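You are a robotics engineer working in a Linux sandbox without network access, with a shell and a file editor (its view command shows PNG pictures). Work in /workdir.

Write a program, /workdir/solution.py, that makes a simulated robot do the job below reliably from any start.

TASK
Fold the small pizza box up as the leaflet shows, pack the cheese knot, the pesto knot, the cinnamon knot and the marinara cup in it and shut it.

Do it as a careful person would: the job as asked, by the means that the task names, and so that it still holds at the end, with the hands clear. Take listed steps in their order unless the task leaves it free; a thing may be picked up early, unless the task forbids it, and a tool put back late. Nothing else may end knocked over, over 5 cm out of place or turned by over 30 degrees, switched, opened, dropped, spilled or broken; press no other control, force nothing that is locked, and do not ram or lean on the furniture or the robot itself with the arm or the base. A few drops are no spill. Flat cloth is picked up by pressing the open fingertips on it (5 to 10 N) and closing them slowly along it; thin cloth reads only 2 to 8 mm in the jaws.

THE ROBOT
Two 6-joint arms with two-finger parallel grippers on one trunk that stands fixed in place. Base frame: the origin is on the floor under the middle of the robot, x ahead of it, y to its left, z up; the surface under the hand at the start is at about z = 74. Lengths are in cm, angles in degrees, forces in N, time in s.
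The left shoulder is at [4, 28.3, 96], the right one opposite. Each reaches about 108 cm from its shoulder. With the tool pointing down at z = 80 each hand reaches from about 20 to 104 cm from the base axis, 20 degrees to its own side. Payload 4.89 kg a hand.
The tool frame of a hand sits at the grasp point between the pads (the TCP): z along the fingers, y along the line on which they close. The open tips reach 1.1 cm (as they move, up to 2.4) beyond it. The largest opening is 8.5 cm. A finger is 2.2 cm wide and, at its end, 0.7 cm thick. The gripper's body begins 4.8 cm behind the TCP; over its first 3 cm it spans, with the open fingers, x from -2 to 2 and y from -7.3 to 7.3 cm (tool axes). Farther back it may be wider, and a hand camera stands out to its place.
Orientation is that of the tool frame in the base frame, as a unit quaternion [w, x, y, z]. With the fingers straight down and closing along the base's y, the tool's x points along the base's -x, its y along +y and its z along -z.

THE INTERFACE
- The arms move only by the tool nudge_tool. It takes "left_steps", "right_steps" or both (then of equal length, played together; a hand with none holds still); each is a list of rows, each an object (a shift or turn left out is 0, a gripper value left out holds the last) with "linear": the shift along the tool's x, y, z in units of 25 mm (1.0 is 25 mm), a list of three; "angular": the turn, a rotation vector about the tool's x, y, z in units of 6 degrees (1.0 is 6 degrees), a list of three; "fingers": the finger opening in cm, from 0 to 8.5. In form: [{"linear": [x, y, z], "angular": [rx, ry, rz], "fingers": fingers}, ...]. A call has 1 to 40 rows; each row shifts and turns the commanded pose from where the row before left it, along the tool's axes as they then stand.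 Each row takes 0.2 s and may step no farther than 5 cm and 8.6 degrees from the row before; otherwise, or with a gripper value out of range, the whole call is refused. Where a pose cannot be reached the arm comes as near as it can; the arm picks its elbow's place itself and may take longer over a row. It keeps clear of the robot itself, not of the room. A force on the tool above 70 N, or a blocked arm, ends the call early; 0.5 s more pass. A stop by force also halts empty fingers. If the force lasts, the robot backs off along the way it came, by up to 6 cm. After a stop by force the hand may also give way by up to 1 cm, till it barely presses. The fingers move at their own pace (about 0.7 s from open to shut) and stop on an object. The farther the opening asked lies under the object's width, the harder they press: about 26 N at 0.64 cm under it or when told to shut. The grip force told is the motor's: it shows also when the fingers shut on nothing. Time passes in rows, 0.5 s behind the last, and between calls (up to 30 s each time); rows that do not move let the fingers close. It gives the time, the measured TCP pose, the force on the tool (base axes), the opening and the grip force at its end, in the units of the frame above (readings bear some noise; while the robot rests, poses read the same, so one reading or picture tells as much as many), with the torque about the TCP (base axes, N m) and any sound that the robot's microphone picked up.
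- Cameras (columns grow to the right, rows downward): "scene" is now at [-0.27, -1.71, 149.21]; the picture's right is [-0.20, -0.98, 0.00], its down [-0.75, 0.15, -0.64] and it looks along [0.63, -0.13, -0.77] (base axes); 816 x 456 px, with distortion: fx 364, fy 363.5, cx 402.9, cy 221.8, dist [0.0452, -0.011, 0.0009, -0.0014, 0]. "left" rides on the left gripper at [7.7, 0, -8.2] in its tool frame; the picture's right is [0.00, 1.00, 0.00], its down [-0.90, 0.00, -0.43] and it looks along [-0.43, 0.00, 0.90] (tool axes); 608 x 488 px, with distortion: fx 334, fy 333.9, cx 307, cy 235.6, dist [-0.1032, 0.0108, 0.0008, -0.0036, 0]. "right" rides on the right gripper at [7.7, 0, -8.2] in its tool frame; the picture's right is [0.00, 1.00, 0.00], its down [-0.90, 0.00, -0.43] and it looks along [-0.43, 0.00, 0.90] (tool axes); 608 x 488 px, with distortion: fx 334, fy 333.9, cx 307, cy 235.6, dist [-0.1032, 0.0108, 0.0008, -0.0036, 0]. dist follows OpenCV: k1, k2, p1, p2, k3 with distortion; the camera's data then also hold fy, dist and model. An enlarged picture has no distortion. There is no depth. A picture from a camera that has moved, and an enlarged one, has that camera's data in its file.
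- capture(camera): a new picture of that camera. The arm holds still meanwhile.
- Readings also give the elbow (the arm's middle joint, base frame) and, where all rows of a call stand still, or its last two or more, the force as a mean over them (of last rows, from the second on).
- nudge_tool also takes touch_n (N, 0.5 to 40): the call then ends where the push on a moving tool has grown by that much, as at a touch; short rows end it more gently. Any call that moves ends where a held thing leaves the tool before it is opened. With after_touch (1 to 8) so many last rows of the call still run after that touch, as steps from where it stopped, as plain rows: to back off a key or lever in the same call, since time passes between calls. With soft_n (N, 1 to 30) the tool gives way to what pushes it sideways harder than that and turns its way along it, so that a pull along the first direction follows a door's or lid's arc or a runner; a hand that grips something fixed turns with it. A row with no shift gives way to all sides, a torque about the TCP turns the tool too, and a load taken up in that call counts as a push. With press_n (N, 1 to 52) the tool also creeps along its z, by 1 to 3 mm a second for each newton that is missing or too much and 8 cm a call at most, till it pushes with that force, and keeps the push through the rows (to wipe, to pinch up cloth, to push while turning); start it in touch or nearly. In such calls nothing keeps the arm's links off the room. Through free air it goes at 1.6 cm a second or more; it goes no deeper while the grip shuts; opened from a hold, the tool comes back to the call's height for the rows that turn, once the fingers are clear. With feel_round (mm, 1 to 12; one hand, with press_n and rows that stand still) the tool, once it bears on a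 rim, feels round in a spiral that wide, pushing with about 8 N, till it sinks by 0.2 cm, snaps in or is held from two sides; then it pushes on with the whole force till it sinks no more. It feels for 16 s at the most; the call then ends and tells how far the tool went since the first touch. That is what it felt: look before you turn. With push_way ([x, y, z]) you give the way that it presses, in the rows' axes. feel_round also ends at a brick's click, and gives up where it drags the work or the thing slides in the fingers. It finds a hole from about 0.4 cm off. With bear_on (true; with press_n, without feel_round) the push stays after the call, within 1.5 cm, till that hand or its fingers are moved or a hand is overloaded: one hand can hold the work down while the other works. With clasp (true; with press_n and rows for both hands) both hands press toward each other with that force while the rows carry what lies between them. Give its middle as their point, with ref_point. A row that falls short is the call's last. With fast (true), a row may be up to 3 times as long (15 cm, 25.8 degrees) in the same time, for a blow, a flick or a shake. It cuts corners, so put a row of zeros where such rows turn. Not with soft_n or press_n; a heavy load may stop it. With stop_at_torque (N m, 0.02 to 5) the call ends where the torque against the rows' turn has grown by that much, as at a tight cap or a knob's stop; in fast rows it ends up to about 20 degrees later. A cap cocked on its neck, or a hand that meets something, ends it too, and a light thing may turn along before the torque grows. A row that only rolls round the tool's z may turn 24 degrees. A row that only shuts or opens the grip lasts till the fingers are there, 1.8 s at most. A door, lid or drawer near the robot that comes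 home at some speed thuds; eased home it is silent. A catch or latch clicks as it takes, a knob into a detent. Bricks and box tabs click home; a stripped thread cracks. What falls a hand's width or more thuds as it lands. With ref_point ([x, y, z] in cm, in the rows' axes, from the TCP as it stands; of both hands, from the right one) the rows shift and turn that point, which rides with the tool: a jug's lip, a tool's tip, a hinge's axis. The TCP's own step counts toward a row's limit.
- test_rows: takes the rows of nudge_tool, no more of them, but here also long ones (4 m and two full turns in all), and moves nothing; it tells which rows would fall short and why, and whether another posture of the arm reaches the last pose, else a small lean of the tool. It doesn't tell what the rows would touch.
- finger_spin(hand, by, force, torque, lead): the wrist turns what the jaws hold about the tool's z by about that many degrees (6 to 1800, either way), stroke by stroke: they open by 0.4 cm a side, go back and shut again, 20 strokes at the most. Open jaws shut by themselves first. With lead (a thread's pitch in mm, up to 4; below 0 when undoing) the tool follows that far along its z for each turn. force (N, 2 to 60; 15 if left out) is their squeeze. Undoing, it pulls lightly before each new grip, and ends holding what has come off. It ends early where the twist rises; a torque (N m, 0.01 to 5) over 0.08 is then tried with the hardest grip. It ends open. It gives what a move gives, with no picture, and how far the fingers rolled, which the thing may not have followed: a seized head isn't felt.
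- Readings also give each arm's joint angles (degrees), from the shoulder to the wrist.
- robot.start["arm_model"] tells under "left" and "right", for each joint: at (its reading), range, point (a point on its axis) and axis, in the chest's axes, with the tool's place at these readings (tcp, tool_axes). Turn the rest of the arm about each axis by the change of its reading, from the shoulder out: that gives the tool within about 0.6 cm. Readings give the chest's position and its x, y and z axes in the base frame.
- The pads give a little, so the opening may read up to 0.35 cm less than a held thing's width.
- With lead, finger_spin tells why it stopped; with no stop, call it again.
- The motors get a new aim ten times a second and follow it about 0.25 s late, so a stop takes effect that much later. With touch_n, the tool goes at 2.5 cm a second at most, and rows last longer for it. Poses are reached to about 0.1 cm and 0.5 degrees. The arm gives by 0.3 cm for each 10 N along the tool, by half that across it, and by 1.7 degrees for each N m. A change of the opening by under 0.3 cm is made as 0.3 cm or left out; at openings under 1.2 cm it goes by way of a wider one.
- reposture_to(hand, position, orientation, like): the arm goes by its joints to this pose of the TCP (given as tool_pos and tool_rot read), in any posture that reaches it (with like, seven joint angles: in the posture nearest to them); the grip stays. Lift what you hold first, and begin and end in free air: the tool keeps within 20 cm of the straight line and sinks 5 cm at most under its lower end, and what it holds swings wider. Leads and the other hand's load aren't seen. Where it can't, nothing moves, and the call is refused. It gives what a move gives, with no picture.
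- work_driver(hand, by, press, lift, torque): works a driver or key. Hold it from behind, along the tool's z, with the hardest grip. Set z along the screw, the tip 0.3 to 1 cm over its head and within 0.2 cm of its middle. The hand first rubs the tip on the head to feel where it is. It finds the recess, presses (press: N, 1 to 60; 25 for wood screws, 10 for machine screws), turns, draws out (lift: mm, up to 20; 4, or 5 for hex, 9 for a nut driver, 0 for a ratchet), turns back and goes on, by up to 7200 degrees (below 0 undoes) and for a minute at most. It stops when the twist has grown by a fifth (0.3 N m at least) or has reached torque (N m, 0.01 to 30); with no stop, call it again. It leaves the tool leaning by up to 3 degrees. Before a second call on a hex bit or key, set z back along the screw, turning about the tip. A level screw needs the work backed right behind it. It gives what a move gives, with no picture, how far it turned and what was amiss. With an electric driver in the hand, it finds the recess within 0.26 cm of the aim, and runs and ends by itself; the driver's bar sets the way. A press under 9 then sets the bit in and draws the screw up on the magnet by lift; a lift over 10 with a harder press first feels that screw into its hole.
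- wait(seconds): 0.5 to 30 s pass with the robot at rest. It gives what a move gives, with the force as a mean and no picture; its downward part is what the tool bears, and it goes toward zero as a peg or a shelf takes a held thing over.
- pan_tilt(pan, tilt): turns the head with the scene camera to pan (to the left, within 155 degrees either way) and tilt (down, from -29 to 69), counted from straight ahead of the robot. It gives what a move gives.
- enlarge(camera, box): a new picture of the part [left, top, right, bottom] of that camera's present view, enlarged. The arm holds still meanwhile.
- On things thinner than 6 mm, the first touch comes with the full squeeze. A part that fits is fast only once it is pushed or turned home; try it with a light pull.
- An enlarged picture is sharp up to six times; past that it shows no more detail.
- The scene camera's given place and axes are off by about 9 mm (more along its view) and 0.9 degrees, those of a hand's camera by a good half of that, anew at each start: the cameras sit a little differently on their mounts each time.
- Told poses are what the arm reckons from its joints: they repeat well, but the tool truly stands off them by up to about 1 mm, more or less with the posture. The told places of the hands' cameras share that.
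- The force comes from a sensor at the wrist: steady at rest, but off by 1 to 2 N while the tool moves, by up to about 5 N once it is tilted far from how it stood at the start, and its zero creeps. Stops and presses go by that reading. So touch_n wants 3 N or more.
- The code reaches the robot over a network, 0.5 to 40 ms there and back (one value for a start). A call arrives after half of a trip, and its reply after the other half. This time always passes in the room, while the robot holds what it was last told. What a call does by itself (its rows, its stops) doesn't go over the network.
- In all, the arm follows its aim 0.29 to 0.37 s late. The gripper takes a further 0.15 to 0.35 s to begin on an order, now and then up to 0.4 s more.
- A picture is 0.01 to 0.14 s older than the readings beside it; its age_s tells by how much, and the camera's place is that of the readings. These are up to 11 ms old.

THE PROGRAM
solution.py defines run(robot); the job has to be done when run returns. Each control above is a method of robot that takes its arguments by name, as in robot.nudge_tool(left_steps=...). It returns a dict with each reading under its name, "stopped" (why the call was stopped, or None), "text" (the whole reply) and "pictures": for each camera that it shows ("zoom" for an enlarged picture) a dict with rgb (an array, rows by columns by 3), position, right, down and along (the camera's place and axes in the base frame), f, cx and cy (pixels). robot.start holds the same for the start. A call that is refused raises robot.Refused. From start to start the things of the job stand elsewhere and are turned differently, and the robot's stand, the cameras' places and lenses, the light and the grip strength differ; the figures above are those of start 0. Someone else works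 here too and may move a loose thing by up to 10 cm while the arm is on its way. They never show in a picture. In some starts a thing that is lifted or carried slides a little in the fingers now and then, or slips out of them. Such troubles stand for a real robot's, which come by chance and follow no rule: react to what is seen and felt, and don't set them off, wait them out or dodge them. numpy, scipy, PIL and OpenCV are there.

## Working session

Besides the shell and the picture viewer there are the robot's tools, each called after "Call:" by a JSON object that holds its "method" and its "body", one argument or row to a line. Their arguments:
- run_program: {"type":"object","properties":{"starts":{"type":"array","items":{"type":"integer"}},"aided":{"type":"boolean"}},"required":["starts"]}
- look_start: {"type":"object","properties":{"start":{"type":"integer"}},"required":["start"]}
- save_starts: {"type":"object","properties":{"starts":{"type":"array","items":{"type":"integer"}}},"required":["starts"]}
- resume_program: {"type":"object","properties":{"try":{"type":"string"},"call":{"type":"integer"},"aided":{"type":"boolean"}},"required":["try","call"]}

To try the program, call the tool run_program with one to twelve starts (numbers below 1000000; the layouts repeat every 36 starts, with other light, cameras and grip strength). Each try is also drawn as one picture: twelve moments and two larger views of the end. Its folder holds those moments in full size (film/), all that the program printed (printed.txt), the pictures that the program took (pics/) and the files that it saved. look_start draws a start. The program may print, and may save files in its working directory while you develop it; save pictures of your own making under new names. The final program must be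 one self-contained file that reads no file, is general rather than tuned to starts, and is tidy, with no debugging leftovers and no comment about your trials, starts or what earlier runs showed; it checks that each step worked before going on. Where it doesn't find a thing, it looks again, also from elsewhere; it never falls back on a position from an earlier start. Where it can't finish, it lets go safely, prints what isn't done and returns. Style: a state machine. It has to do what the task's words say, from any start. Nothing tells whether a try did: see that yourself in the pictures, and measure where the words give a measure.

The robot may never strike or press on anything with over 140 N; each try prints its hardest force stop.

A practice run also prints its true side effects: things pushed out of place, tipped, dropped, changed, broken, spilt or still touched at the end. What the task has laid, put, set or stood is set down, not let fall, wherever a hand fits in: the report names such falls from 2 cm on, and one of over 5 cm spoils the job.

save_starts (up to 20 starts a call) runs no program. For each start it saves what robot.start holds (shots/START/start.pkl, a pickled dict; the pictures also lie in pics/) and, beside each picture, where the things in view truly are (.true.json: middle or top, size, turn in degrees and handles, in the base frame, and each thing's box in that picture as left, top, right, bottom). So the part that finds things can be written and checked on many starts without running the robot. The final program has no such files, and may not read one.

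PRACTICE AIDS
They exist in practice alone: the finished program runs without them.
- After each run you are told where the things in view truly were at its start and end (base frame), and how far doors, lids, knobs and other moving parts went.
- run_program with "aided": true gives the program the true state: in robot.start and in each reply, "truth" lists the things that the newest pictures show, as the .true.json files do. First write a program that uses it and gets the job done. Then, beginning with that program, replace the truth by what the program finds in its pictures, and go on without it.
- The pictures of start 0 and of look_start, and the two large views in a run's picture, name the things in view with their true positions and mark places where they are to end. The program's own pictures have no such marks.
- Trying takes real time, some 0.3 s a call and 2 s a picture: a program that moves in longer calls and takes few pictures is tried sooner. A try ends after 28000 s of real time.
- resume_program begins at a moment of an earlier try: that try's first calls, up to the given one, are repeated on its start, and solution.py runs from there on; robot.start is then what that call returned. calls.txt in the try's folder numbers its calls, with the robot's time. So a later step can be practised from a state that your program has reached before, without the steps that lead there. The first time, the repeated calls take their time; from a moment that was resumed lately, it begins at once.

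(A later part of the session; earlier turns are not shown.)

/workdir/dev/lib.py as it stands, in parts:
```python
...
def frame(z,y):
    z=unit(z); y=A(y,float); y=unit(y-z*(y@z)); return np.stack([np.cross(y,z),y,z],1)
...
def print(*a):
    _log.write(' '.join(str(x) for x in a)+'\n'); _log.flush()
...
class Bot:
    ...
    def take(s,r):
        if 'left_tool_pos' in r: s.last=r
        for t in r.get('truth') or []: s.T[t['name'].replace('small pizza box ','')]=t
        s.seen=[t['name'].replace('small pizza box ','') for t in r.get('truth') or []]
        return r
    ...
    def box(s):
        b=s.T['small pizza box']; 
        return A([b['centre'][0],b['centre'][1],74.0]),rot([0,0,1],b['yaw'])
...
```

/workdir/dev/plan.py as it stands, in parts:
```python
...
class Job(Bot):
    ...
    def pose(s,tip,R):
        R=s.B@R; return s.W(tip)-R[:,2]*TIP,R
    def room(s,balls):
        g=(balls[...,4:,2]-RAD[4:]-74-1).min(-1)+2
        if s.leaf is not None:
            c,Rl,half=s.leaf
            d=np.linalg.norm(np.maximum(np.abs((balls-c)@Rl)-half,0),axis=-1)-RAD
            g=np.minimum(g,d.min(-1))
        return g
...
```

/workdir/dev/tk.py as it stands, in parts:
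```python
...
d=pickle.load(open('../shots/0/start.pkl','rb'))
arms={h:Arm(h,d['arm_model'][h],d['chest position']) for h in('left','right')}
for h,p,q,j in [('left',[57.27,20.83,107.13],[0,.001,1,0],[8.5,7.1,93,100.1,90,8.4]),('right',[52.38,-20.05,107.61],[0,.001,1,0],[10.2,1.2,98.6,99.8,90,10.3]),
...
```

```bash
mkdir -p /workdir/src; cd /workdir/src; cat > a_base.py <<'E'
"""Fold a small pizza box, pack three knots and a sauce cup into it and shut it.

Lengths are in cm, angles in degrees, forces in N. The box frame has its origin on the table
under the middle of the box's base, x towards its right side, y towards its lid and z up.
"""
import heapq
from collections import namedtuple
from functools import partial

import cv2
import numpy as np
from scipy import ndimage
from scipy.spatial.transform import Rotation

A = np.array
X, Y, UP = np.eye(3)
TABLE = 74.0
HANDS = ('left', 'right')
OTHER = {'left': 'right', 'right': 'left'}


class Trouble(Exception):
    """A step did not work out as it should."""


# ---------------------------------------------------------------------------------- geometry

def sin(degrees):
    return np.sin(np.radians(degrees))


def cos(degrees):
    return np.cos(np.radians(degrees))


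def dot(a, b):
    return (a * b).sum(-1)


def norm(v):
    return np.linalg.norm(v, axis=-1)


def unit(v):
    return v / (norm(v)[..., None] + 1e-12)


def wrap(degrees):
    return (degrees + 180) % 360 - 180


def heading(degrees):
    return A([cos(degrees), sin(degrees), 0.0])


def azimuth(v):
    return np.degrees(np.arctan2(v[1], v[0]))


def rot(axis, degrees):
    x, y, z = axis
    cross = A([[0, -z, y], [z, 0, -x], [-y, x, 0]])
    return np.eye(3) + sin(degrees) * cross + (1 - cos(degrees)) * cross @ cross


def angle_between(R0, R1):
    return np.degrees(np.arccos(np.clip((np.trace(R0.T @ R1) - 1) / 2, -1, 1)))


def down(yaw, lean=0, toward=0):
    """Tool pointing down with its x along `yaw`, its body leaning to the azimuth `toward`."""
    return rot(heading(toward + 90), lean) @ rot(UP, yaw) @ np.diag([1.0, -1, -1])


# --------------------------------------------------------------------------------- the blank

CARD = 0.3
Panel = namedtuple('Panel', 'parent hinge out outline')


def cut_blank():
    """The panels as they lie flat: parent, a point on the crease, outward azimuth, outline."""
    def band(y0, half0, y1, half1):
        return [(-half0, y0), (half0, y0), (half1, y1), (-half1, y1)]

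    panels = {
        'base': (None, (0, 0), 0, band(-9.65, 9.15, 9.65, 9.15)),
        'front wall': ('base', (0, -9.65), -90, band(-9.65, 9.15, -14.7, 9.15)),
        'wall top': ('front wall', (0, -14.7), -90, band(-14.7, 8.8, -15.45, 8.8)),
        'inner wall': ('wall top', (0, -15.45), -90, band(-15.45, 8.8, -20.15, 8.6)),
        'back wall': ('base', (0, 9.65), 90, band(9.65, 9.15, 14.75, 9.15)),
        'lid': ('back wall', (0, 14.75), 90, band(14.75, 8.65, 33.1, 8.65)),
        'flap': ('lid', (0, 33.1), 90, band(33.1, 8.2, 37.35, 7.05)),
    }
    side = A([(9.15, -9.35), (14.25, -9.35), (14.25, 9.35), (9.15, 9.35)])
    ear = A([(9.35, 9.35), (14.1, 9.35), (14.1, 13.15), (13.15, 15.15), (9.35, 15.15)])
    wing = A([(8.65, 15.4), (10.2, 16.3), (12, 18.6), (12.95, 20.2), (12.95, 30.8), (8.65, 32.3)])
    for hand, sx in (('right', 1), ('left', -1)):
        panels[f'{hand} side'] = ('base', (9.15 * sx, 0), 90 - 90 * sx, side * (sx, 1))
        panels[f'{hand} wing'] = ('lid', (8.65 * sx, 25.5), 90 - 90 * sx, wing * (sx, 1))
        for end, sy in (('front', -1), ('back', 1)):
            panels[f'{hand} {end} ear'] = (f'{hand} side', (11.7 * sx, 9.35 * sy), 90 * sy,
                                           ear * (sx, sy))
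    blank = {}
    for name, (parent, hinge, out, outline) in panels.items():
        outline = A(outline, float)
        if cv2.contourArea(outline.astype(np.float32), oriented=True) < 0:
            outline = outline[::-1]
        blank[name] = Panel(parent, A([*hinge, CARD / 2]), out,
                            np.c_[outline, np.full(len(outline), CARD / 2)])
    return blank


BLANK = cut_blank()


class Box:
    """Where the box lies and how far each of its panels is folded."""

    def __init__(self, pose=(0, 0, 0), folds=()):
        self.pose = A(pose, float)
        self.folds = {**dict.fromkeys(BLANK, 0.0), **dict(folds)}
        self.origin = A([pose[0], pose[1], TABLE])
        self.axes = rot(UP, pose[2])
        self.frames = {}
        for name, panel in BLANK.items():
            R, t = self.frames[panel.parent] if panel.parent else (self.axes, self.origin)
            bend = rot(heading(panel.out - 90), self.folds[name])
            self.frames[name] = R @ bend, t + R @ (panel.hinge - bend @ panel.hinge)

    def at(self, pose):
        return Box(pose, self.folds)

    def folded(self, folds):
        return Box(self.pose, {**self.folds, **folds})

    def world(self, points):
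        return self.origin + A(points, float) @ self.axes.T

    def local(self, points):
        return (points - self.origin) @ self.axes

    def corners(self, name):
        R, t = self.frames[name]
        return BLANK[name].outline @ R.T + t

    def distance(self, points):
        """From points to the nearest panel that stands off the table."""
        nearest = np.full(points.shape[:-1], 99.0)
        for name, (R, t) in self.frames.items():
            if self.corners(name)[:, 2].max() > TABLE + 1:
                outline, flat = BLANK[name].outline, (points - t) @ R
                gap = norm(flat - np.clip(flat, outline.min(0), outline.max(0)))
                nearest = np.minimum(nearest, gap)
        return nearest

    def pierced(self, eye, points):
        """For each panel, at what share of the way from the eye to each point the ray meets it."""
        shares = []
        for name, (R, t) in self.frames.items():
            outline = BLANK[name].outline
            start, ray = (eye - t) @ R, (points - eye) @ R
            share = (CARD / 2 - start[2]) / np.where(abs(ray[:, 2]) < 1e-6, 1e-6, ray[:, 2])
            outward = np.cross(np.roll(outline, -1, 0) - outline, UP)
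            inside = ((start + ray * share[:, None]) @ outward.T < dot(outline, outward)).all(1)
            shares.append(np.where(inside & (share > 0), share, np.inf))
        return A(shares)
E
cat > b_arm.py <<'E'


# ---------------------------------------------------------------------------------- the arms

TIP = 2.37
HAND_BALLS = A([
    [0, 0, 1.3, 1.1], [0, 0, -0.6, 1.3], [0, 1.2, -2.8, 1.7], [0, -1.2, -2.8, 1.7],
    [0, 3, -5.2, 2], [0, -3, -5.2, 2], [0, 4.3, -7.2, 2.1], [0, -4.3, -7.2, 2.1],
    [0, 0, -8.5, 3.8], [0, 0, -12, 4.3], [8.2, 0, -9.2, 2.2], [5.5, 0, -11, 1.5],
    [-5, 0, -11, 2.2], [0, 0, -16.5, 4.2], [0, 0, -20.5, 4.2], [0, 0, -24, 4.8], [0, 0, -27, 4.5]])
SPREAD = A([0.5, -0.5, 0.42, -0.42, 0.28, -0.28, 0.15, -0.15] + [0] * 9)
RADII = np.r_[HAND_BALLS[:, 3], 4.5, 4.5, 4.5, 4.3, 4.5, 4.5, 4.2, 4.2, 4.4, 4.8, 5.5, 6.5,
              6.5, 6.5, 5.5, 5.5, 5.5, 5.5, 7]


def tip_length(opening):
    """How far the fingertips reach beyond the TCP."""
    return float(np.interp(opening, [2, 3.5, 5, 6.5, 7.5, 8.5], [TIP, 2.28, 2.08, 1.72, 1.42, 1.05]))


def hand_balls(p, R, opening=0):
    centres = HAND_BALLS[:, :3] + np.outer(SPREAD * opening, Y)
    return p[..., None, :] + centres @ np.swapaxes(R, -1, -2)


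def ball_gap(a, b):
    """The gap between two arms, each given as its row of balls."""
    square = dot(a, a)[..., :, None] + dot(b, b)[..., None, :] - 2 * a @ np.swapaxes(b, -1, -2)
    return (np.sqrt(np.maximum(square, 0)) - RADII[:, None] - RADII).min((-1, -2))


class Arm:
    """Closed-form kinematics of one arm with its elbow up, and its shape as a row of balls."""
    UPPER, FORE, OFFSET, LINK, TOOL = 42.5, 39.2, 13.4, 10.0, 24.2
    LIMITS = A([[-170, 170], [-95, 112], [2, 164], [-66, 273], [20, 160], [-175, 175]])

    def __init__(self, hand):
        self.side = 1 if hand == 'left' else -1
        self.base = A([6.0, 42 * self.side, 96])

    def plane(self, q1):
        c, s = np.cos(q1), np.sin(q1)
        return np.stack([c, -self.side * s, 0 * c], -1), np.stack([-s, -self.side * c, 0 * c], -1)

    def solve(self, p, R):
        """Joint angles for tool poses, and how much slack each leaves (below 0: out of reach)."""
        z = R[..., 2]
        wrist = p - self.TOOL * z - self.base
        radius = np.maximum(norm(wrist[..., :2]), self.OFFSET + 1e-3)
        q1 = np.arctan2(-self.side * wrist[..., 1], wrist[..., 0]) - np.arcsin(self.OFFSET / radius)
        u, v = self.plane(q1)
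        pitch = np.arctan2(dot(z, u), -z[..., 2])
        q5 = np.arccos(np.clip(dot(z, v), -1, 1))
        out = dot(wrist, u) - self.LINK * np.cos(pitch)
        up = wrist[..., 2] - self.LINK * np.sin(pitch)
        span = np.hypot(out, up)
        q3 = np.arccos(np.clip((span ** 2 - self.UPPER ** 2 - self.FORE ** 2)
                               / (2 * self.UPPER * self.FORE), -1, 1))
        q2 = np.arctan2(out, up) - np.arctan2(self.FORE * np.sin(q3),
                                              self.UPPER + self.FORE * np.cos(q3))
        w = u * np.cos(pitch)[..., None] + UP * np.sin(pitch)[..., None]
        q6 = np.arctan2(-self.side * dot(R[..., 1], w), -dot(R[..., 0], w))
        q = np.degrees(np.stack([q1, q2, q3, pitch + q2 + q3, q5, q6], -1))
        within = np.minimum(q - self.LIMITS[:, 0], self.LIMITS[:, 1] - q).min(-1)
        reach = np.minimum(self.UPPER + self.FORE - span, radius - 24)
        return q, np.where(reach < 0, reach, np.minimum(reach, within / 3))

    def chain(self, q):
        q1, q2, q3, q4, q5, q6 = np.moveaxis(np.radians(q)[..., None], -2, 0)
        u, v = self.plane(q1[..., 0])
        elbow = self.base + self.UPPER * (u * np.sin(q2) + UP * np.cos(q2))
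        fore = elbow + self.FORE * (u * np.sin(q2 + q3) + UP * np.cos(q2 + q3))
        pitch = q4 - q2 - q3
        w = u * np.cos(pitch) + UP * np.sin(pitch)
        z = (u * np.sin(pitch) - UP * np.cos(pitch)) * np.sin(q5) + v * np.cos(q5)
        x = -w * np.cos(q6) + np.cross(z, w) * np.sin(q6) * self.side
        wrist = fore + self.OFFSET * v + self.LINK * w
        links = [wrist - k * w for k in (5, 10, 13)] + [fore + k * v for k in (6.5, 0, -2)]
        links += [fore + (elbow - fore) * k / 6 for k in range(1, 7)] + [elbow + 7 * v]
        links += [elbow + 13.8 * v + (self.base - elbow) * k / 5 for k in range(6)]
        return wrist + self.TOOL * z, np.stack([x, np.cross(z, x), z], -1), np.stack(links, -2)

    def balls(self, q, opening=0):
        p, R, links = self.chain(q)
        return np.concatenate([hand_balls(p, R, opening), links], -2)


ARMS = {hand: Arm(hand) for hand in HANDS}
E
cat > c_see.py <<'E'


# ------------------------------------------------------------------------------------ seeing

GRID_LOW, GRID_SIZE, CELL = A([0.0, -140.0]), (290, 460), 0.5
GRID = GRID_LOW + CELL * np.moveaxis(np.indices(GRID_SIZE), 0, -1)


class Camera:
    """What is known of one hand camera: how it sits off its told place, and its colours."""

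    def __init__(self):
        self.offset = np.zeros(6)
        self.card = A([0.18, -0.34])
        self.table = A([0.0, -0.02])


class View:
    """One picture of a hand camera; colours are kept as log(R/G), log(B/G) and log brightness."""

    def __init__(self, picture, camera, obstructions=()):
        self.camera = camera
        self.told = A(picture['position'], float)
        self.told_axes = A([picture[k] for k in ('right', 'down', 'along')], float).T
        self.focal = A([picture['f'], picture.get('fy', picture['f'])])
        self.middle = A([picture['cx'], picture['cy']])
        self.dist = picture.get('dist', np.zeros(5))
        rgb = np.log(cv2.GaussianBlur(picture['rgb'].astype(np.float32), (0, 0), 0.9) + 3)
        self.colour = np.dstack([rgb[..., 0] - rgb[..., 1], rgb[..., 2] - rgb[..., 1], rgb.mean(2)])
        top = rgb.max(2)
        dark = (top < np.percentile(top, 80) - 0.85) & (norm(self.colour[..., :2]) < 0.3)
        hidden = cv2.morphologyEx(dark.astype(np.uint8), cv2.MORPH_OPEN, np.ones((7, 7)))
        for centre, radius in obstructions:
            depth = (centre - self.told) @ self.told_axes[:, 2]
            if depth > max(radius, 0.6 * norm(centre - self.told)):
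                size = radius * self.focal[0] * norm(centre - self.told) / depth ** 2
                cv2.circle(hidden, [int(k) for k in self.project(centre)], int(size), 1, -1)
        self.seen = 1 - cv2.dilate(hidden, np.ones((7, 7))).astype(np.float32)

    @property
    def eye(self):
        return self.told + self.told_axes @ self.camera.offset[:3]

    def project(self, points, offset=None):
        offset = self.camera.offset if offset is None else offset
        p = (points - self.told) @ self.told_axes - offset[:3]
        p = p - np.cross(np.radians(offset[3:]), p)
        depth = np.maximum(p[..., 2], 1e-3)
        x, y = p[..., 0] / depth, p[..., 1] / depth
        r2 = np.minimum(x * x + y * y, 2.2)
        k1, k2, p1, p2, k3 = self.dist
        gain = 1 + r2 * (k1 + r2 * (k2 + r2 * k3))
        xy = np.stack([x * gain + (2 * p1 * x * y + p2 * (r2 + 2 * x * x)) * (r2 < 2.2),
                       y * gain + (2 * p2 * x * y + p1 * (r2 + 2 * y * y)) * (r2 < 2.2)], -1)
        return self.middle + self.focal * np.clip(xy, -9, 9)

    @staticmethod
    def read(image, pixels):
        flat = pixels.astype(np.float32).reshape(-1, pixels.shape[-2], 2)
        return cv2.remap(image, flat, None, cv2.INTER_LINEAR).reshape(pixels.shape[:-1] + image.shape[2:])

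    def from_above(self, image, height=0.0):
        """An image of this view laid on the map's grid, at a height over the table."""
        return self.read(image, self.project(np.dstack([GRID, np.full(GRID_SIZE, TABLE + height)])))

    def card(self):
        """How much each pixel looks like card, from 0 to 1."""
        off = (self.colour[..., :2] - self.camera.card) / (0.17, 0.2)
        return np.exp(-dot(off, off) ** 1.5 * 0.7).astype(np.float32)


def edge_samples(spacing=0.6):
    """Points along the outline of every flat panel: panel number, point, way along the edge."""
    rows = []
    for number, panel in enumerate(BLANK.values()):
        for a, b in zip(panel.outline, np.roll(panel.outline, -1, 0)):
            count = int(norm(b - a) / spacing)
            rows += [[number, *(a + (b - a) * (k + 0.5) / count), *unit(b - a)] for k in range(count)]
    rows = A(rows)
    return rows[:, 0].astype(int), rows[:, 1:4], rows[:, 4:]


EDGE_PANEL, EDGE_POINT, EDGE_WAY = edge_samples()


class Edges:
    """The edges of the box as one view should show them."""

    def __init__(self, box, view):
        R = A([frame[0] for frame in box.frames.values()])[EDGE_PANEL]
        self.panel, self.flat = EDGE_PANEL, EDGE_POINT
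        points, way = self.points(box), np.einsum('nij,nj->ni', R, EDGE_WAY)
        outward = unit(np.cross(way, points - view.eye))
        outward *= np.sign(dot(outward, np.cross(way, R[..., 2])))[:, None]
        self.flat = EDGE_POINT + np.outer(np.sign(dot(outward, R[..., 2])), UP * CARD / 2)
        points = self.points(box)
        pixels = view.project(points)
        own = np.arange(len(BLANK))[:, None] == EDGE_PANEL
        front = np.where(own, np.inf, box.pierced(view.eye, points - 0.1 * outward)).min(0)
        keep = (front > 1 - 0.5 / norm(points - view.eye)) & (view.read(view.seen, pixels) > 0.99)
        tangent = unit(view.project(points + 0.2 * way) - pixels)
        normal = tangent[:, ::-1] * (1, -1)
        normal *= np.sign(dot(normal, view.project(points + 0.2 * outward) - pixels))[:, None]
        behind = np.minimum(box.pierced(view.eye, points + 0.25 * outward).min(0),
                            box.pierced(view.eye, points + 0.7 * outward).min(0))
        self.rim = np.isinf(behind)[keep]
        self.panel, self.flat, self.pixels, self.normal = (
            each[keep] for each in (self.panel, self.flat, pixels, normal))

    def points(self, box):
        R, t = (A(each)[self.panel] for each in zip(*box.frames.values()))
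        return np.einsum('nij,nj->ni', R, self.flat) + t

    def match(self, view, card, reach):
        """How far out along its normal each rim sample finds the card's rim, and how plainly."""
        steps = np.arange(-reach - 3, reach + 3.1, 0.5)
        line = self.pixels[:, None] + steps[:, None] * self.normal[:, None]
        cardness, seen = view.read(card, line), view.read(view.seen, line) > 0.99
        fall = (cardness[:, :-12] - cardness[:, 12:]) * seen[:, :-12] * seen[:, 12:]
        colour = view.read(view.colour, line)[..., :2]
        slope = norm(colour[:, 8:-4] - colour[:, 4:-8]) * (fall > 0.35)
        weight = slope * np.exp(-0.5 * (steps[6:-6] / reach) ** 2)
        near = abs(np.arange(slope.shape[1]) - weight.argmax(1)[:, None]) <= 4
        peak = np.maximum(slope - 0.6 * (slope * near).max(1, keepdims=True), 0) * near
        found = self.rim & (peak.sum(1) > 0)
        return peak @ steps[6:-6] / (peak.sum(1) + 1e-9), found


def fit_box(views, box, loose=None, slide=(1.0, 3.0), calibrate=False, reaches=(12, 8, 5, 3, 3)):
    """Fit the box's pose, the `loose` folds and, if asked, the cameras to the rims in the views.

    `loose` and `slide` tell how far off the folds and the pose may be. Gives the box, the share
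    of the rim that was found in place, and the uncertainty that is left in each figure.
    """
    loose = loose or {}
    cameras = list({id(view.camera): view.camera for view in views}.values()) * calibrate
    first = np.concatenate([box.pose, [box.folds[name] for name in loose]] + [np.zeros(6)] * len(cameras))
    spread = np.r_[slide[0], slide[0], slide[1], list(loose.values()), [0.5] * 6 * len(cameras)]
    size = 3 + len(loose)
    state = np.concatenate([first[:size]] + [camera.offset for camera in cameras])
    cards = [view.card() for view in views]

    def build(values):
        return Box(values[:3], {**box.folds, **dict(zip(loose, values[3:size]))})

    for reach in reaches:
        now = build(state)
        nudged = [build(state + 0.01 * step) for step in np.eye(len(state))[:size]]
        slopes, misses, expected = [], [], 0
        for view, card in zip(views, cards):
            edges = Edges(now, view)
            if not edges.rim.any():
                continue
            miss, found = edges.match(view, card, reach)
            moved = [view.project(edges.points(each)) for each in nudged]
            for camera in cameras:
                moved += [view.project(edges.points(now), camera.offset + 0.01 * step)
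                          if camera is view.camera else edges.pixels for step in np.eye(6)]
            slopes.append((dot(A(moved) - edges.pixels, edges.normal).T / 0.01)[found])
            misses.append(miss[found])
            expected += edges.rim.sum()
        if not expected:
            return box, 0.0, spread[:size]
        J, miss, change = np.concatenate(slopes), np.concatenate(misses), np.zeros(len(state))
        for scale in (reach, reach / 2, reach / 3, reach / 3):
            weight = 0.1 / (1 + ((miss - J @ change) / scale) ** 2) ** 2
            normal = J.T @ (J * weight[:, None]) + np.diag(spread ** -2.0)
            change = np.linalg.solve(normal, J.T @ (weight * miss) + (first - state) / spread ** 2)
        state = state + change
        for k, camera in enumerate(cameras):
            camera.offset = state[size + 6 * k:size + 6 * k + 6]
    share = (abs(miss - J @ change) < 2).sum() / max(expected, 25)
    return build(state), share, np.sqrt(np.diag(np.linalg.inv(normal)))[:size]


def search_box(views, box, turn=180, shift=np.inf):
    """Slide and turn the box's silhouette over the views; gives the best pose and its score."""
    seen = sum(view.from_above(view.seen) for view in views)
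    card = sum(view.from_above((2 * view.card() - 1) * view.seen) for view in views)
    card = (card / np.maximum(seen, 1)).astype(np.float32)[::2, ::2]
    eye, cells = views[0].eye, GRID[::2, ::2]
    best = (-np.inf, box)
    for yaw in box.pose[2] + np.arange(-turn, turn, 3.0):
        turned, shape = box.at([*box.pose[:2], yaw]), np.zeros((101, 101), np.uint8)
        for name in BLANK:
            ray = turned.corners(name) - eye
            shadow = (eye + ray * (TABLE - eye[2]) / np.minimum(ray[:, 2:], -5) - turned.origin)[:, 1::-1]
            cv2.fillConvexPoly(shape, np.round((shadow + 50) * 16).astype(np.int32), 1, shift=4)
        inner = cv2.erode(shape, np.ones((2, 2)))
        kernel = (inner + shape - cv2.dilate(shape, np.ones((7, 7))).astype(np.float32)) / inner.sum()
        score = cv2.filter2D(card, -1, kernel - (shape - inner) * 0, borderType=cv2.BORDER_CONSTANT)
        score -= cv2.filter2D(card, -1, (cv2.dilate(shape, np.ones((7, 7))) - shape) * 0 + np.zeros((101, 101), np.float32))
        score[norm(cells - box.pose[:2]) > shift] = -np.inf
        where = np.unravel_index(score.argmax(), score.shape)
        if score[where] > best[0]:
            best = (score[where], turned.at([*cells[where], wrap(yaw)]))
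    return best[1], best[0]
E
python3 - <<'E'
s=open('/workdir/src/c_see.py').read()
a=s.index("        inner = cv2.erode(shape"); b=s.index("        score[norm(cells")
s=s[:a]+"""        kernel = (2.0 * shape - cv2.dilate(shape, np.ones((7, 7)))) / shape.sum()
        score = cv2.filter2D(card, -1, kernel.astype(np.float32), borderType=cv2.BORDER_CONSTANT)
"""+s[b:]
open('/workdir/src/c_see.py','w').write(s)
E
cat > /workdir/dev/ld.py <<'E'
import glob,pickle,json,time,sys,os
from PIL import Image
for f in sorted(glob.glob('/workdir/src/[a-y]_*.py')): exec(compile(open(f).read(),f,'exec'))
np.set_printoptions(precision=2,suppress=True,linewidth=200)
def truth(s):
    T={}
    for c in ['scene','left','right']:
        for t in json.load(open(f'/workdir/shots/{s}/pics/000_{c}.true.json'))['things']: T[t['name']]=t
    return T
def start(s): return pickle.load(open(f'/workdir/shots/{s}/start.pkl','rb'))
def tpose(T): b=T['small pizza box']; return A([*b['centre'][:2],b['yaw']])
def overlay(rgb,view,box,k=2):
    im=cv2.resize(rgb,None,fx=k,fy=k,interpolation=cv2.INTER_CUBIC); e=Edges(box,view)
    for p,r in zip(e.pixels,e.rim): cv2.circle(im,(int(round((p[0]+.5)*k-.5)),int(round((p[1]+.5)*k-.5))),1,(255,0,0) if r else (0,0,255),-1)
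    return im
def sheet(tiles,n,name='m'):
    tiles=list(tiles); tiles+=[tiles[0]*0]*(-len(tiles)%n)
    Image.fromarray(np.vstack([np.hstack(tiles[i:i+n]) for i in range(0,len(tiles),n)])).save(f'/workdir/pics/{name}.png')
E
cat > /workdir/dev/t1.py <<'E'
exec(open('/workdir/dev/ld.py').read())
tiles=[]
for run in sorted(glob.glob('/workdir/runs/03[89]_start*/data.pkl')):
    D=pickle.load(open(run,'rb')); cams={h:Camera() for h in HANDS}
    V=[(View(r['pictures'][c],cams[c]),r['pictures'][c]['rgb']) for tag,c,r,T in D if tag=='blank']; T=D[1][3]
    t=time.time(); b,sc=search_box([v for v,_ in V[:1]],Box()); t1=time.time()-t
    b1,sh,sd=fit_box([v for v,_ in V],b,slide=(3,5),calibrate=True,reaches=(20,14,8,5,3,3))
    e=lambda b:np.r_[b.pose[:2]-tpose(T)[:2],wrap(b.pose[2]-tpose(T)[2])]
    print(run[14:26],'%.2f'%sc,e(b),e(b1),'%.2f'%sh,cams['left'].offset,cams['right'].offset,'%.1f %.1f'%(t1,time.time()-t-t1),len(V))
    if '039_start30' in run or '039_start2/' in run: tiles.append(overlay(V[0][1],V[0][0],b1,3)[100:1100,100:1724])
sheet(tiles,1)
E
python3 /workdir/dev/t1.py
```

```text
038_start2/d 1.24 [ 0.7 -0.9 -1. ] [ 0.03 -0.05 -0.  ] 0.94 [-0.47 -0.36  0.15  0.11 -0.27 -0.38] [ 0.29  0.16  0.78 -0.16  0.57 -0.17] 0.5 0.5 6
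038_start23/ 1.19 [-0.5  1.8  0. ] [-0.03  0.17 -0.12] 0.88 [ 0.02 -0.52  1.14  0.24 -0.28 -0.48] [-0.71  0.4   0.53 -0.48 -0.58  0.14] 0.5 0.5 6
038_start25/ 0.96 [-0.5  0.8  1. ] [-0.07  0.13 -0.04] 0.92 [-0.25 -0.08  0.99 -0.35 -0.2   0.22] [-0.29  0.61  0.08 -0.11 -0.42 -0.02] 0.4 0.4 5
038_start29/ 0.66 [-0.1 -0.4 -1. ] [ 0.03 -0.3  -0.3 ] 0.93 [-0.14  0.38 -0.71  0.    0.07  0.01] [ 0.26  0.11  0.33 -0.26  0.26 -0.33] 0.4 0.4 6
038_start3/d 1.16 [0.1 0.4 0. ] [ 0.06  0.11 -0.49] 0.92 [-0.26  0.14 -0.26 -0.29 -0.39  0.22] [-0.22  0.09 -0.74 -0.06  0.11  0.13] 0.4 0.4 6
038_start31/ 1.17 [ 0.8  0.2 -2. ] [-0.07 -0.   -0.56] 0.89 [ 0.25  0.08 -0.27 -0.51 -0.07  0.02] [ 0.1   0.1  -0.88 -0.07  0.21  0.34] 0.4 0.4 6
039_start0/d 1.30 [ 0.5 -1.   1. ] [-0.06 -0.13 -0.28] 0.92 [-0.19 -0.24  0.07  0.31  0.12 -0.21] [ 0.06  0.01  0.66 -0.15  0.2   0.01] 0.4 0.5 6
039_start12/ 1.33 [ 1.1  0.8 -2. ] [-0.19  0.05 -0.24] 0.96 [-0.07 -0.61 -0.87  0.24 -0.04  0.13] [ 0.2  -0.45  0.32  0.23  0.33 -0.02] 0.4 0.4 6
039_start2/d 1.28 [ 0.7 -0.9 -1. ] [ 0.04 -0.02 -0.04] 0.94 [-0.54 -0.21  0.16  0.33 -0.19 -0.32] [ 0.24  0.1   0.75 -0.25  0.62 -0.14] 0.4 0.5 6
039_start29/ 0.69 [-0.1  0.6 -1. ] [ 0.01 -0.3  -0.32] 0.93 [-0.08  0.4  -0.72 -0.01  0.08 -0.  ] [ 0.28  0.08  0.28 -0.32  0.28 -0.26] 0.4 0.4 6
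039_start30/ 1.21 [ 0.1 -0.5  3. ] [ 0.07 -0.06 -0.15] 0.96 [-0.12  0.11  0.19  0.02 -0.19  0.03] [-0.06 -0.19 -0.64 -0.    0.31  0.41] 0.4 0.4 6
039_start4/d 1.06 [-0.4  0.2  2. ] [-0.07  0.22  0.41] 0.96 [-0.22  0.09 -0.45  0.08 -0.22  0.37] [ 0.22  0.36 -0.63 -0.14 -0.45  0.37] 0.4 0.4 5
```

View /workdir/pics/m.png

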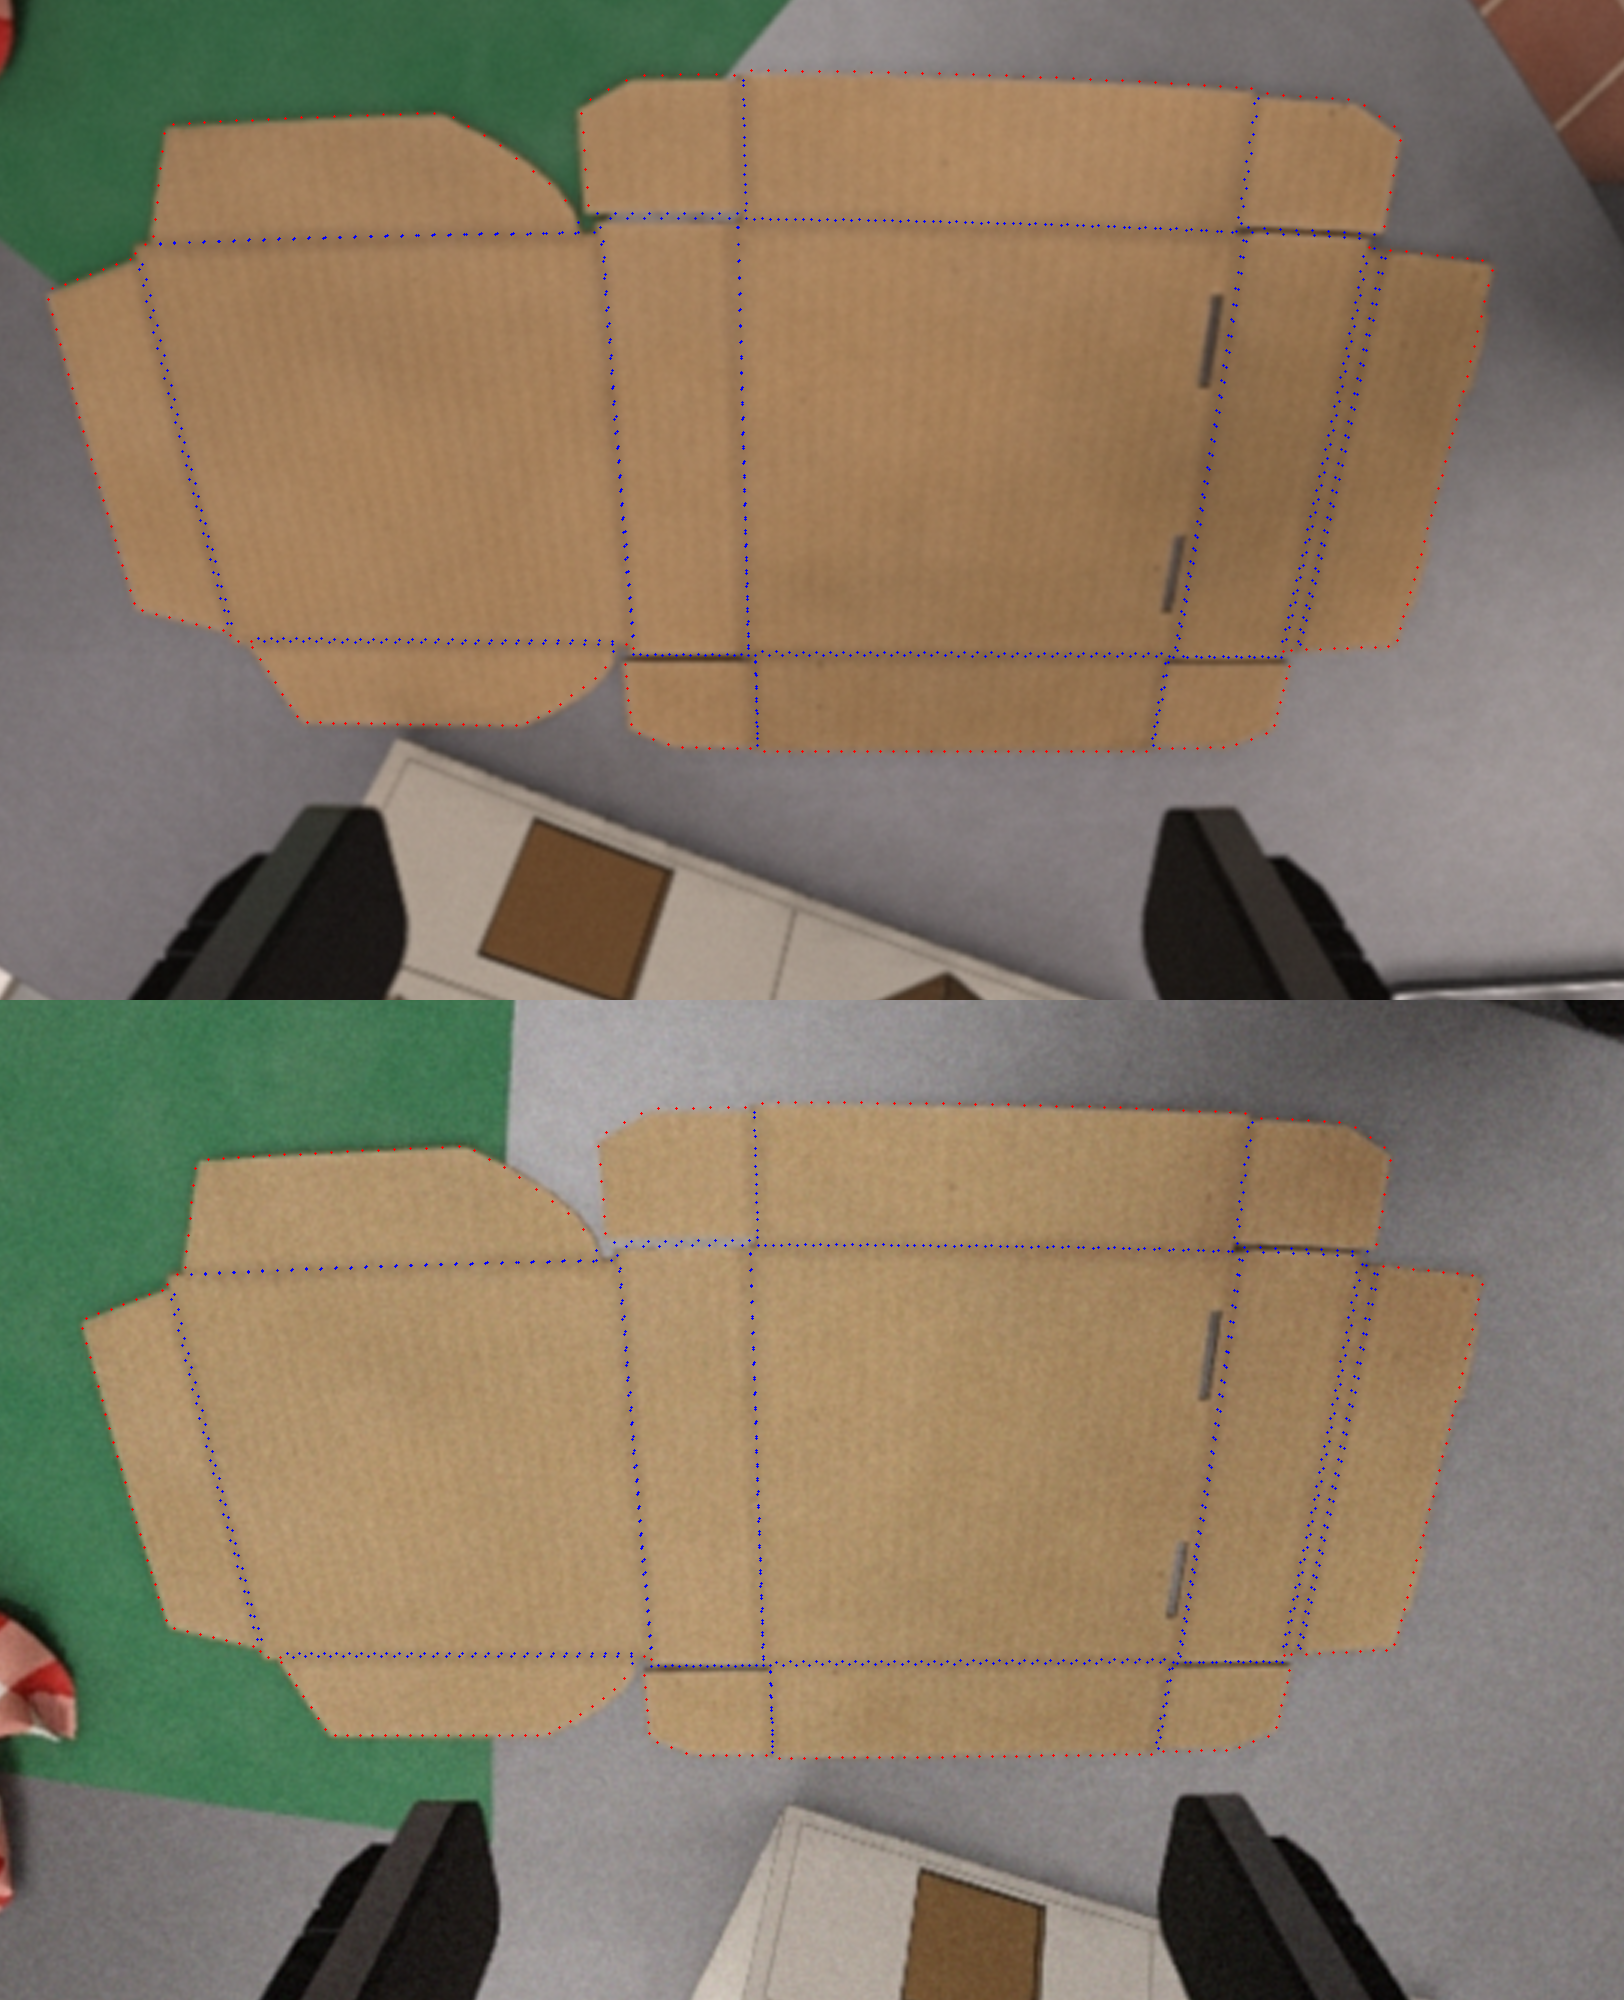

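```bash
cd /workdir/src; cat > d_room.py <<'E'


# ---------------------------------------------------------------------------------- the table

THINGS = ('cheese knot', 'pesto knot', 'cinnamon knot', 'marinara cup')


def footprint(box, grow=0.0):
    """The map cells under the box."""
    mask = np.zeros(GRID_SIZE, np.uint8)
    for name in BLANK:
        cells = (box.corners(name)[:, 1::-1] - GRID_LOW[::-1]) / CELL
        cv2.fillConvexPoly(mask, np.round(cells).astype(np.int32), 1)
    return depth_in(mask == 0) <= grow


def depth_in(mask):
    """How far inside the mask each cell lies; below 0 outside it."""
    if mask.all() or not mask.any():
        return np.full(mask.shape, 99.0 if mask.any() else -99.0)
    return CELL * (ndimage.distance_transform_edt(mask) - ndimage.distance_transform_edt(~mask))


def learn_colours(views, box):
    """Take each camera's colours of card and table from the flat blank and its surroundings."""
    on, around = footprint(box, -1.5), footprint(box, 7) & ~footprint(box, 2)
    for camera in {view.camera for view in views}:
        laid = [(view.from_above(view.colour)[..., :2], view.from_above(view.seen) > 0.99)
                for view in views if view.camera is camera]
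        card = np.concatenate([colour[on & seen] for colour, seen in laid])
        table = np.concatenate([colour[around & seen] for colour, seen in laid])
        if len(card) > 500:
            camera.card = np.median(card, 0)
            camera.table = camera.card + (-0.18, 0.32)
            grey = table[norm(table - camera.table) < 0.12]
            if len(grey) > 200:
                camera.table = np.median(grey, 0)


def ground_in(view, blank):
    """Which cells a view shows as bare table top (or mat), and which as the floor below."""
    smooth = cv2.GaussianBlur(view.colour, (0, 0), 1.5)
    light = cv2.GaussianBlur(view.colour[..., 2], (0, 0), 0.8)
    rough = view.from_above(cv2.morphologyEx(light, cv2.MORPH_GRADIENT, np.ones((5, 5))))
    tint = view.from_above(smooth)[..., :2] - view.camera.table
    seen = (view.from_above(view.seen) > 0.99) & (norm(GRID - view.eye[:2]) < 1.5 * (view.eye[2] - TABLE))
    grey = seen & (norm(tint) < 0.1) & (tint[..., 0] - tint[..., 1] < 0.085) & (rough < 0.13)
    mat = ndimage.binary_opening(seen & (tint[..., 0] < -0.3), iterations=2)
    known = ndimage.binary_dilation(mat, iterations=3) | blank
    parts, _ = ndimage.label(ndimage.binary_opening(grey | known, iterations=2))
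    sizes = np.bincount(parts.ravel())
    joined = np.isin(parts, parts[blank]) | (sizes[parts] * CELL ** 2 > 900)
    floor = seen & (tint[..., 0] > 0.28) & (tint[..., 1] > -0.35) & ~blank
    return joined & (parts > 0) & (grey | mat), floor


def best_rectangle(votes):
    """The turned rectangle on the map that holds the most votes, as a mask."""
    centre = (np.argwhere(votes > 0).mean(0) * CELL + GRID_LOW)
    steps = np.arange(-120, 120.0)
    plane = np.stack(np.meshgrid(steps, steps, indexing='ij'), -1)

    def best_at(yaw):
        cells = (centre + plane @ rot(UP, yaw)[:2, :2].T - GRID_LOW) / CELL
        turned = View.read(votes, cells[..., ::-1]) - 1e-3
        limits = [[100, 140], [100, 140]]
        for axis in (0, 1, 0, 1, 0, 1):
            total = np.cumsum(turned.take(range(*limits[1 - axis]), 1 - axis).sum(1 - axis))
            end = (total - np.minimum.accumulate(total)).argmax()
            begin = total[:end + 1].argmin()
            limits[axis] = [begin + 1, max(end + 1, begin + 2)]
        return total[end] - total[begin], yaw, limits

    _, yaw, _ = max(best_at(yaw) for yaw in np.arange(0, 90, 3.0))
    _, yaw, limits = max(best_at(yaw + more) for more in np.arange(-2.5, 2.6, 0.5))
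    along = (GRID - centre) @ rot(UP, yaw)[:2, :2] - steps[0] + 0.5
    return ((along > A(limits)[:, 0]) & (along < A(limits)[:, 1])).all(-1)


def find_things(view, height=0.4):
    """Knots and cups that a view shows: kind, middle, and outline seen from above."""
    tint = cv2.GaussianBlur(view.colour, (0, 0), 1.0)[..., :2] - view.camera.table
    return tint


class Room:
    """The table top and what stands on it, as maps of distances."""
    TALL, LOW = 28.0, 3.5

    def __init__(self, views, box, tray):
        blank = footprint(box, 1.5)
        bare, floor = (A(each) for each in zip(*(ground_in(view, blank) for view in views)))
        bare, floor = bare.any(0), floor.any(0)
        top = best_rectangle(np.where(bare & ~floor, 1, -1.0 * (floor & ~bare)).astype(np.float32))
        low = depth_in(tray) > -0.5
        free = ndimage.binary_closing(bare | blank | (depth_in(tray) > -3), iterations=4)
        tall = ndimage.binary_opening(top & ~free & (depth_in(top) > 2.5), iterations=5)
        self.maps = np.dstack([depth_in(top), -depth_in(tall), -depth_in(low)]).astype(np.float32)

    def lookup(self, points):
        """At each point: how far it is inside the table's edge, from tall things and from the tray."""
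        cells = np.round((points[..., :2] - GRID_LOW) / CELL).astype(int)
        cells = np.clip(cells, 0, A(GRID_SIZE) - 1)
        return np.moveaxis(self.maps[cells[..., 0], cells[..., 1]], -1, 0)

    def clearance(self, balls):
        """How far an arm stays off the table and the things on it; the fingers may touch the table."""
        _, tall, low = self.lookup(balls)
        height = balls[..., 2] - TABLE
        gap = np.minimum(*(np.where(height > top, np.hypot(np.maximum(away, 0), height - top), away)
                           for away, top in ((tall, self.TALL), (low, self.LOW))))
        gap[..., 4:] = np.minimum(gap[..., 4:], height[..., 4:] + 1)
        return (gap - RADII).min(-1)
E
cat > /workdir/dev/t1.py <<'E'
exec(open('/workdir/dev/ld.py').read())
res={}; tiles=[]
for run in sorted(glob.glob('/workdir/runs/03[89]_start*/data.pkl')):
    D=pickle.load(open(run,'rb')); cams={h:Camera() for h in HANDS}
    V=[View(r['pictures'][c],cams[c]) for tag,c,r,T in D if tag=='blank']; T=D[1][3]
    b,sc=search_box(V[:1],Box()); learn_colours(V,b)
    b1,sh,sd=fit_box(V,b,slide=(3,5),calibrate=True,reaches=(20,14,8,5,3,3))
    print(run[14:26],np.r_[b1.axes[:2,:2].T@(b1.pose[:2]-tpose(T)[:2]),wrap(b1.pose[2]-tpose(T)[2])],'%.2f'%sh,cams['left'].card,cams['left'].table,cams['right'].card,cams['right'].table)
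    for v in V:
        e=Edges(b1,v); m,f=e.match(v,v.card(),4); P=e.points(b1); sc=norm(P-v.eye)/334
        for i in np.where(f)[0]:
            k=np.where((EDGE_PANEL==e.panel[i])&(norm(EDGE_POINT[:,:2]-e.flat[i,:2])<1e-6))[0][0]
            res.setdefault((list(BLANK)[e.panel[i]],int(round(azimuth(np.cross(EDGE_WAY[k],UP))))),[]).append(m[i]*sc[i])
    if '039' in run:
        V=[View(r['pictures'][c],cams[c]) for tag,c,r,T in D if tag in('up','over','blank')]; tr=[T for *_,T in D if 'order tray' in T][0]['order tray']
        tray=(abs((GRID-tr['centre'][:2])@rot(UP,tr['yaw'])[:2,:2])<9.5).all(-1)
        t=time.time(); room=Room(V,b1,tray); print(time.time()-t)
        im=np.max([v.from_above(np.clip(np.exp(v.colour[...,2:])*np.exp(np.dstack([v.colour[...,0],0*v.seen,v.colour[...,1]])),0,255))*(v.from_above(v.seen)>.99)[...,None] for v in V[1:4:2]],0).astype(np.uint8)
        bare=np.sum([ground_in(v,footprint(b1,1.5))[0] for v in V],0)
        im2=np.dstack([np.minimum(bare*40+60*(bare>0),255),np.sum([ground_in(v,footprint(b1,1.5))[1] for v in V],0).clip(0,1)*90,0*bare]).astype(np.uint8)
        for k,c in enumerate([(0,255,255),(255,0,255),(0,0,255)]): im[abs(room.maps[...,k])<.6]=c; im2[abs(room.maps[...,k])<.6]=c
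        tiles+=[im[::-1,::-1],im2[::-1,::-1]]
for k,v in res.items(): print(k,len(v),'%.2f'%np.median(v),end=' | ')
sheet(tiles,4)
E
python3 /workdir/dev/t1.py
```

```text
038_start2/d [ 0.01  0.06 -0.  ] 0.93 [ 0.12 -0.26] [-0.07  0.06] [ 0.24 -0.32] [0.05 0.  ]
038_start23/ [ 0.08 -0.16 -0.12] 0.87 [ 0.14 -0.29] [-0.02  0.01] [ 0.15 -0.31] [-0.01 -0.  ]
038_start25/ [ 0.03 -0.15 -0.05] 0.94 [ 0.24 -0.42] [ 0.05 -0.09] [ 0.22 -0.44] [ 0.04 -0.11]
038_start29/ [-0.19 -0.24 -0.29] 0.94 [ 0.21 -0.36] [ 0.04 -0.04] [ 0.3  -0.41] [ 0.13 -0.08]
038_start3/d [-0.02 -0.13 -0.48] 0.93 [ 0.17 -0.37] [ 0.03 -0.08] [ 0.19 -0.37] [ 0.04 -0.06]
038_start31/ [ 0.06  0.03 -0.55] 0.90 [ 0.18 -0.38] [ 0.02 -0.07] [ 0.15 -0.35] [-0.02 -0.03]
039_start0/d [ 0.13  0.05 -0.28] 0.92 [ 0.16 -0.34] [-0.01 -0.03] [ 0.13 -0.33] [-0.04 -0.01]
0.47173619270324707
039_start12/ [ 0.08 -0.18 -0.24] 0.96 [ 0.19 -0.37] [ 0.04 -0.06] [ 0.15 -0.35] [-0.01 -0.03]
0.46077466011047363
039_start2/d [-0.02  0.05 -0.04] 0.94 [ 0.12 -0.26] [-0.07  0.06] [ 0.24 -0.32] [0.05 0.  ]
0.4414072036743164
039_start29/ [-0.2  -0.22 -0.32] 0.95 [ 0.22 -0.36] [ 0.03 -0.04] [ 0.3  -0.41] [ 0.13 -0.08]
0.44030070304870605
039_start30/ [-0.06  0.07 -0.16] 0.96 [ 0.12 -0.29] [-0.03  0.01] [ 0.18 -0.3 ] [0.03 0.  ]
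0.45302391052246094
039_start4/d [ 0.08 -0.22  0.42] 0.96 [ 0.14 -0.28] [-0.02  0.01] [ 0.13 -0.28] [-0.03  0.01]
0.39778637886047363
('front wall', -90) 86 0.05 | ('wall top', 0) 34 -0.00 | ('wall top', 180) 43 0.01 | ('inner wall', -90) 1758 0.10 | ('inner wall', -2) 479 -0.01 | ('inner wall', -178) 483 0.01 | ('back wall', 90) 70 0.14 | ('lid', 0) 106 0.21 | ('lid', 90) 106 0.09 | ('lid', 180) 117 0.21 | ('flap', 15) 354 0.06 | ('flap', 90) 1173 0.04 | ('flap', 165) 362 0.08 | ('right side', 0) 2147 -0.04 | ('right wing', -60) 70 0.18 | ('right wing', -38) 248 0.25 | ('right wing', -31) 177 0.11 | ('right wing', 0) 896 0.06 | ('right wing', 71) 361 0.10 | ('right front ear', -90) 407 0.01 | ('right front ear', -25) 197 -0.10 | ('right front ear', 0) 392 -0.09 | ('right back ear', 0) 419 -0.07 | ('right back ear', 25) 207 -0.05 | ('right back ear', 90) 394 0.08 | ('left side', 180) 2167 -0.04 | ('left wing', 109) 364 0.12 | ('left wing', 180) 895 0.08 | ('left wing', -149) 186 0.10 | ('left wing', -142) 255 0.25 | ('left wing', -120) 72 0.16 | ('left front ear', 180) 402 -0.08 | ('left front ear', -155) 199 -0.09 | ('left front ear', -90) 405 -0.01 | ('left back ear', 90) 401 0.04 | ('left back ear', 155) 210 -0.05 | ('left back ear', 180) 420 -0.07 | ('right side', 90) 7 0.23 | ('left side', -90) 4 0.00 | ('right back ear', 180) 1 -0.07 | ('right side', -90) 4 0.08 | ('left side', 90) 9 0.11 | 
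```

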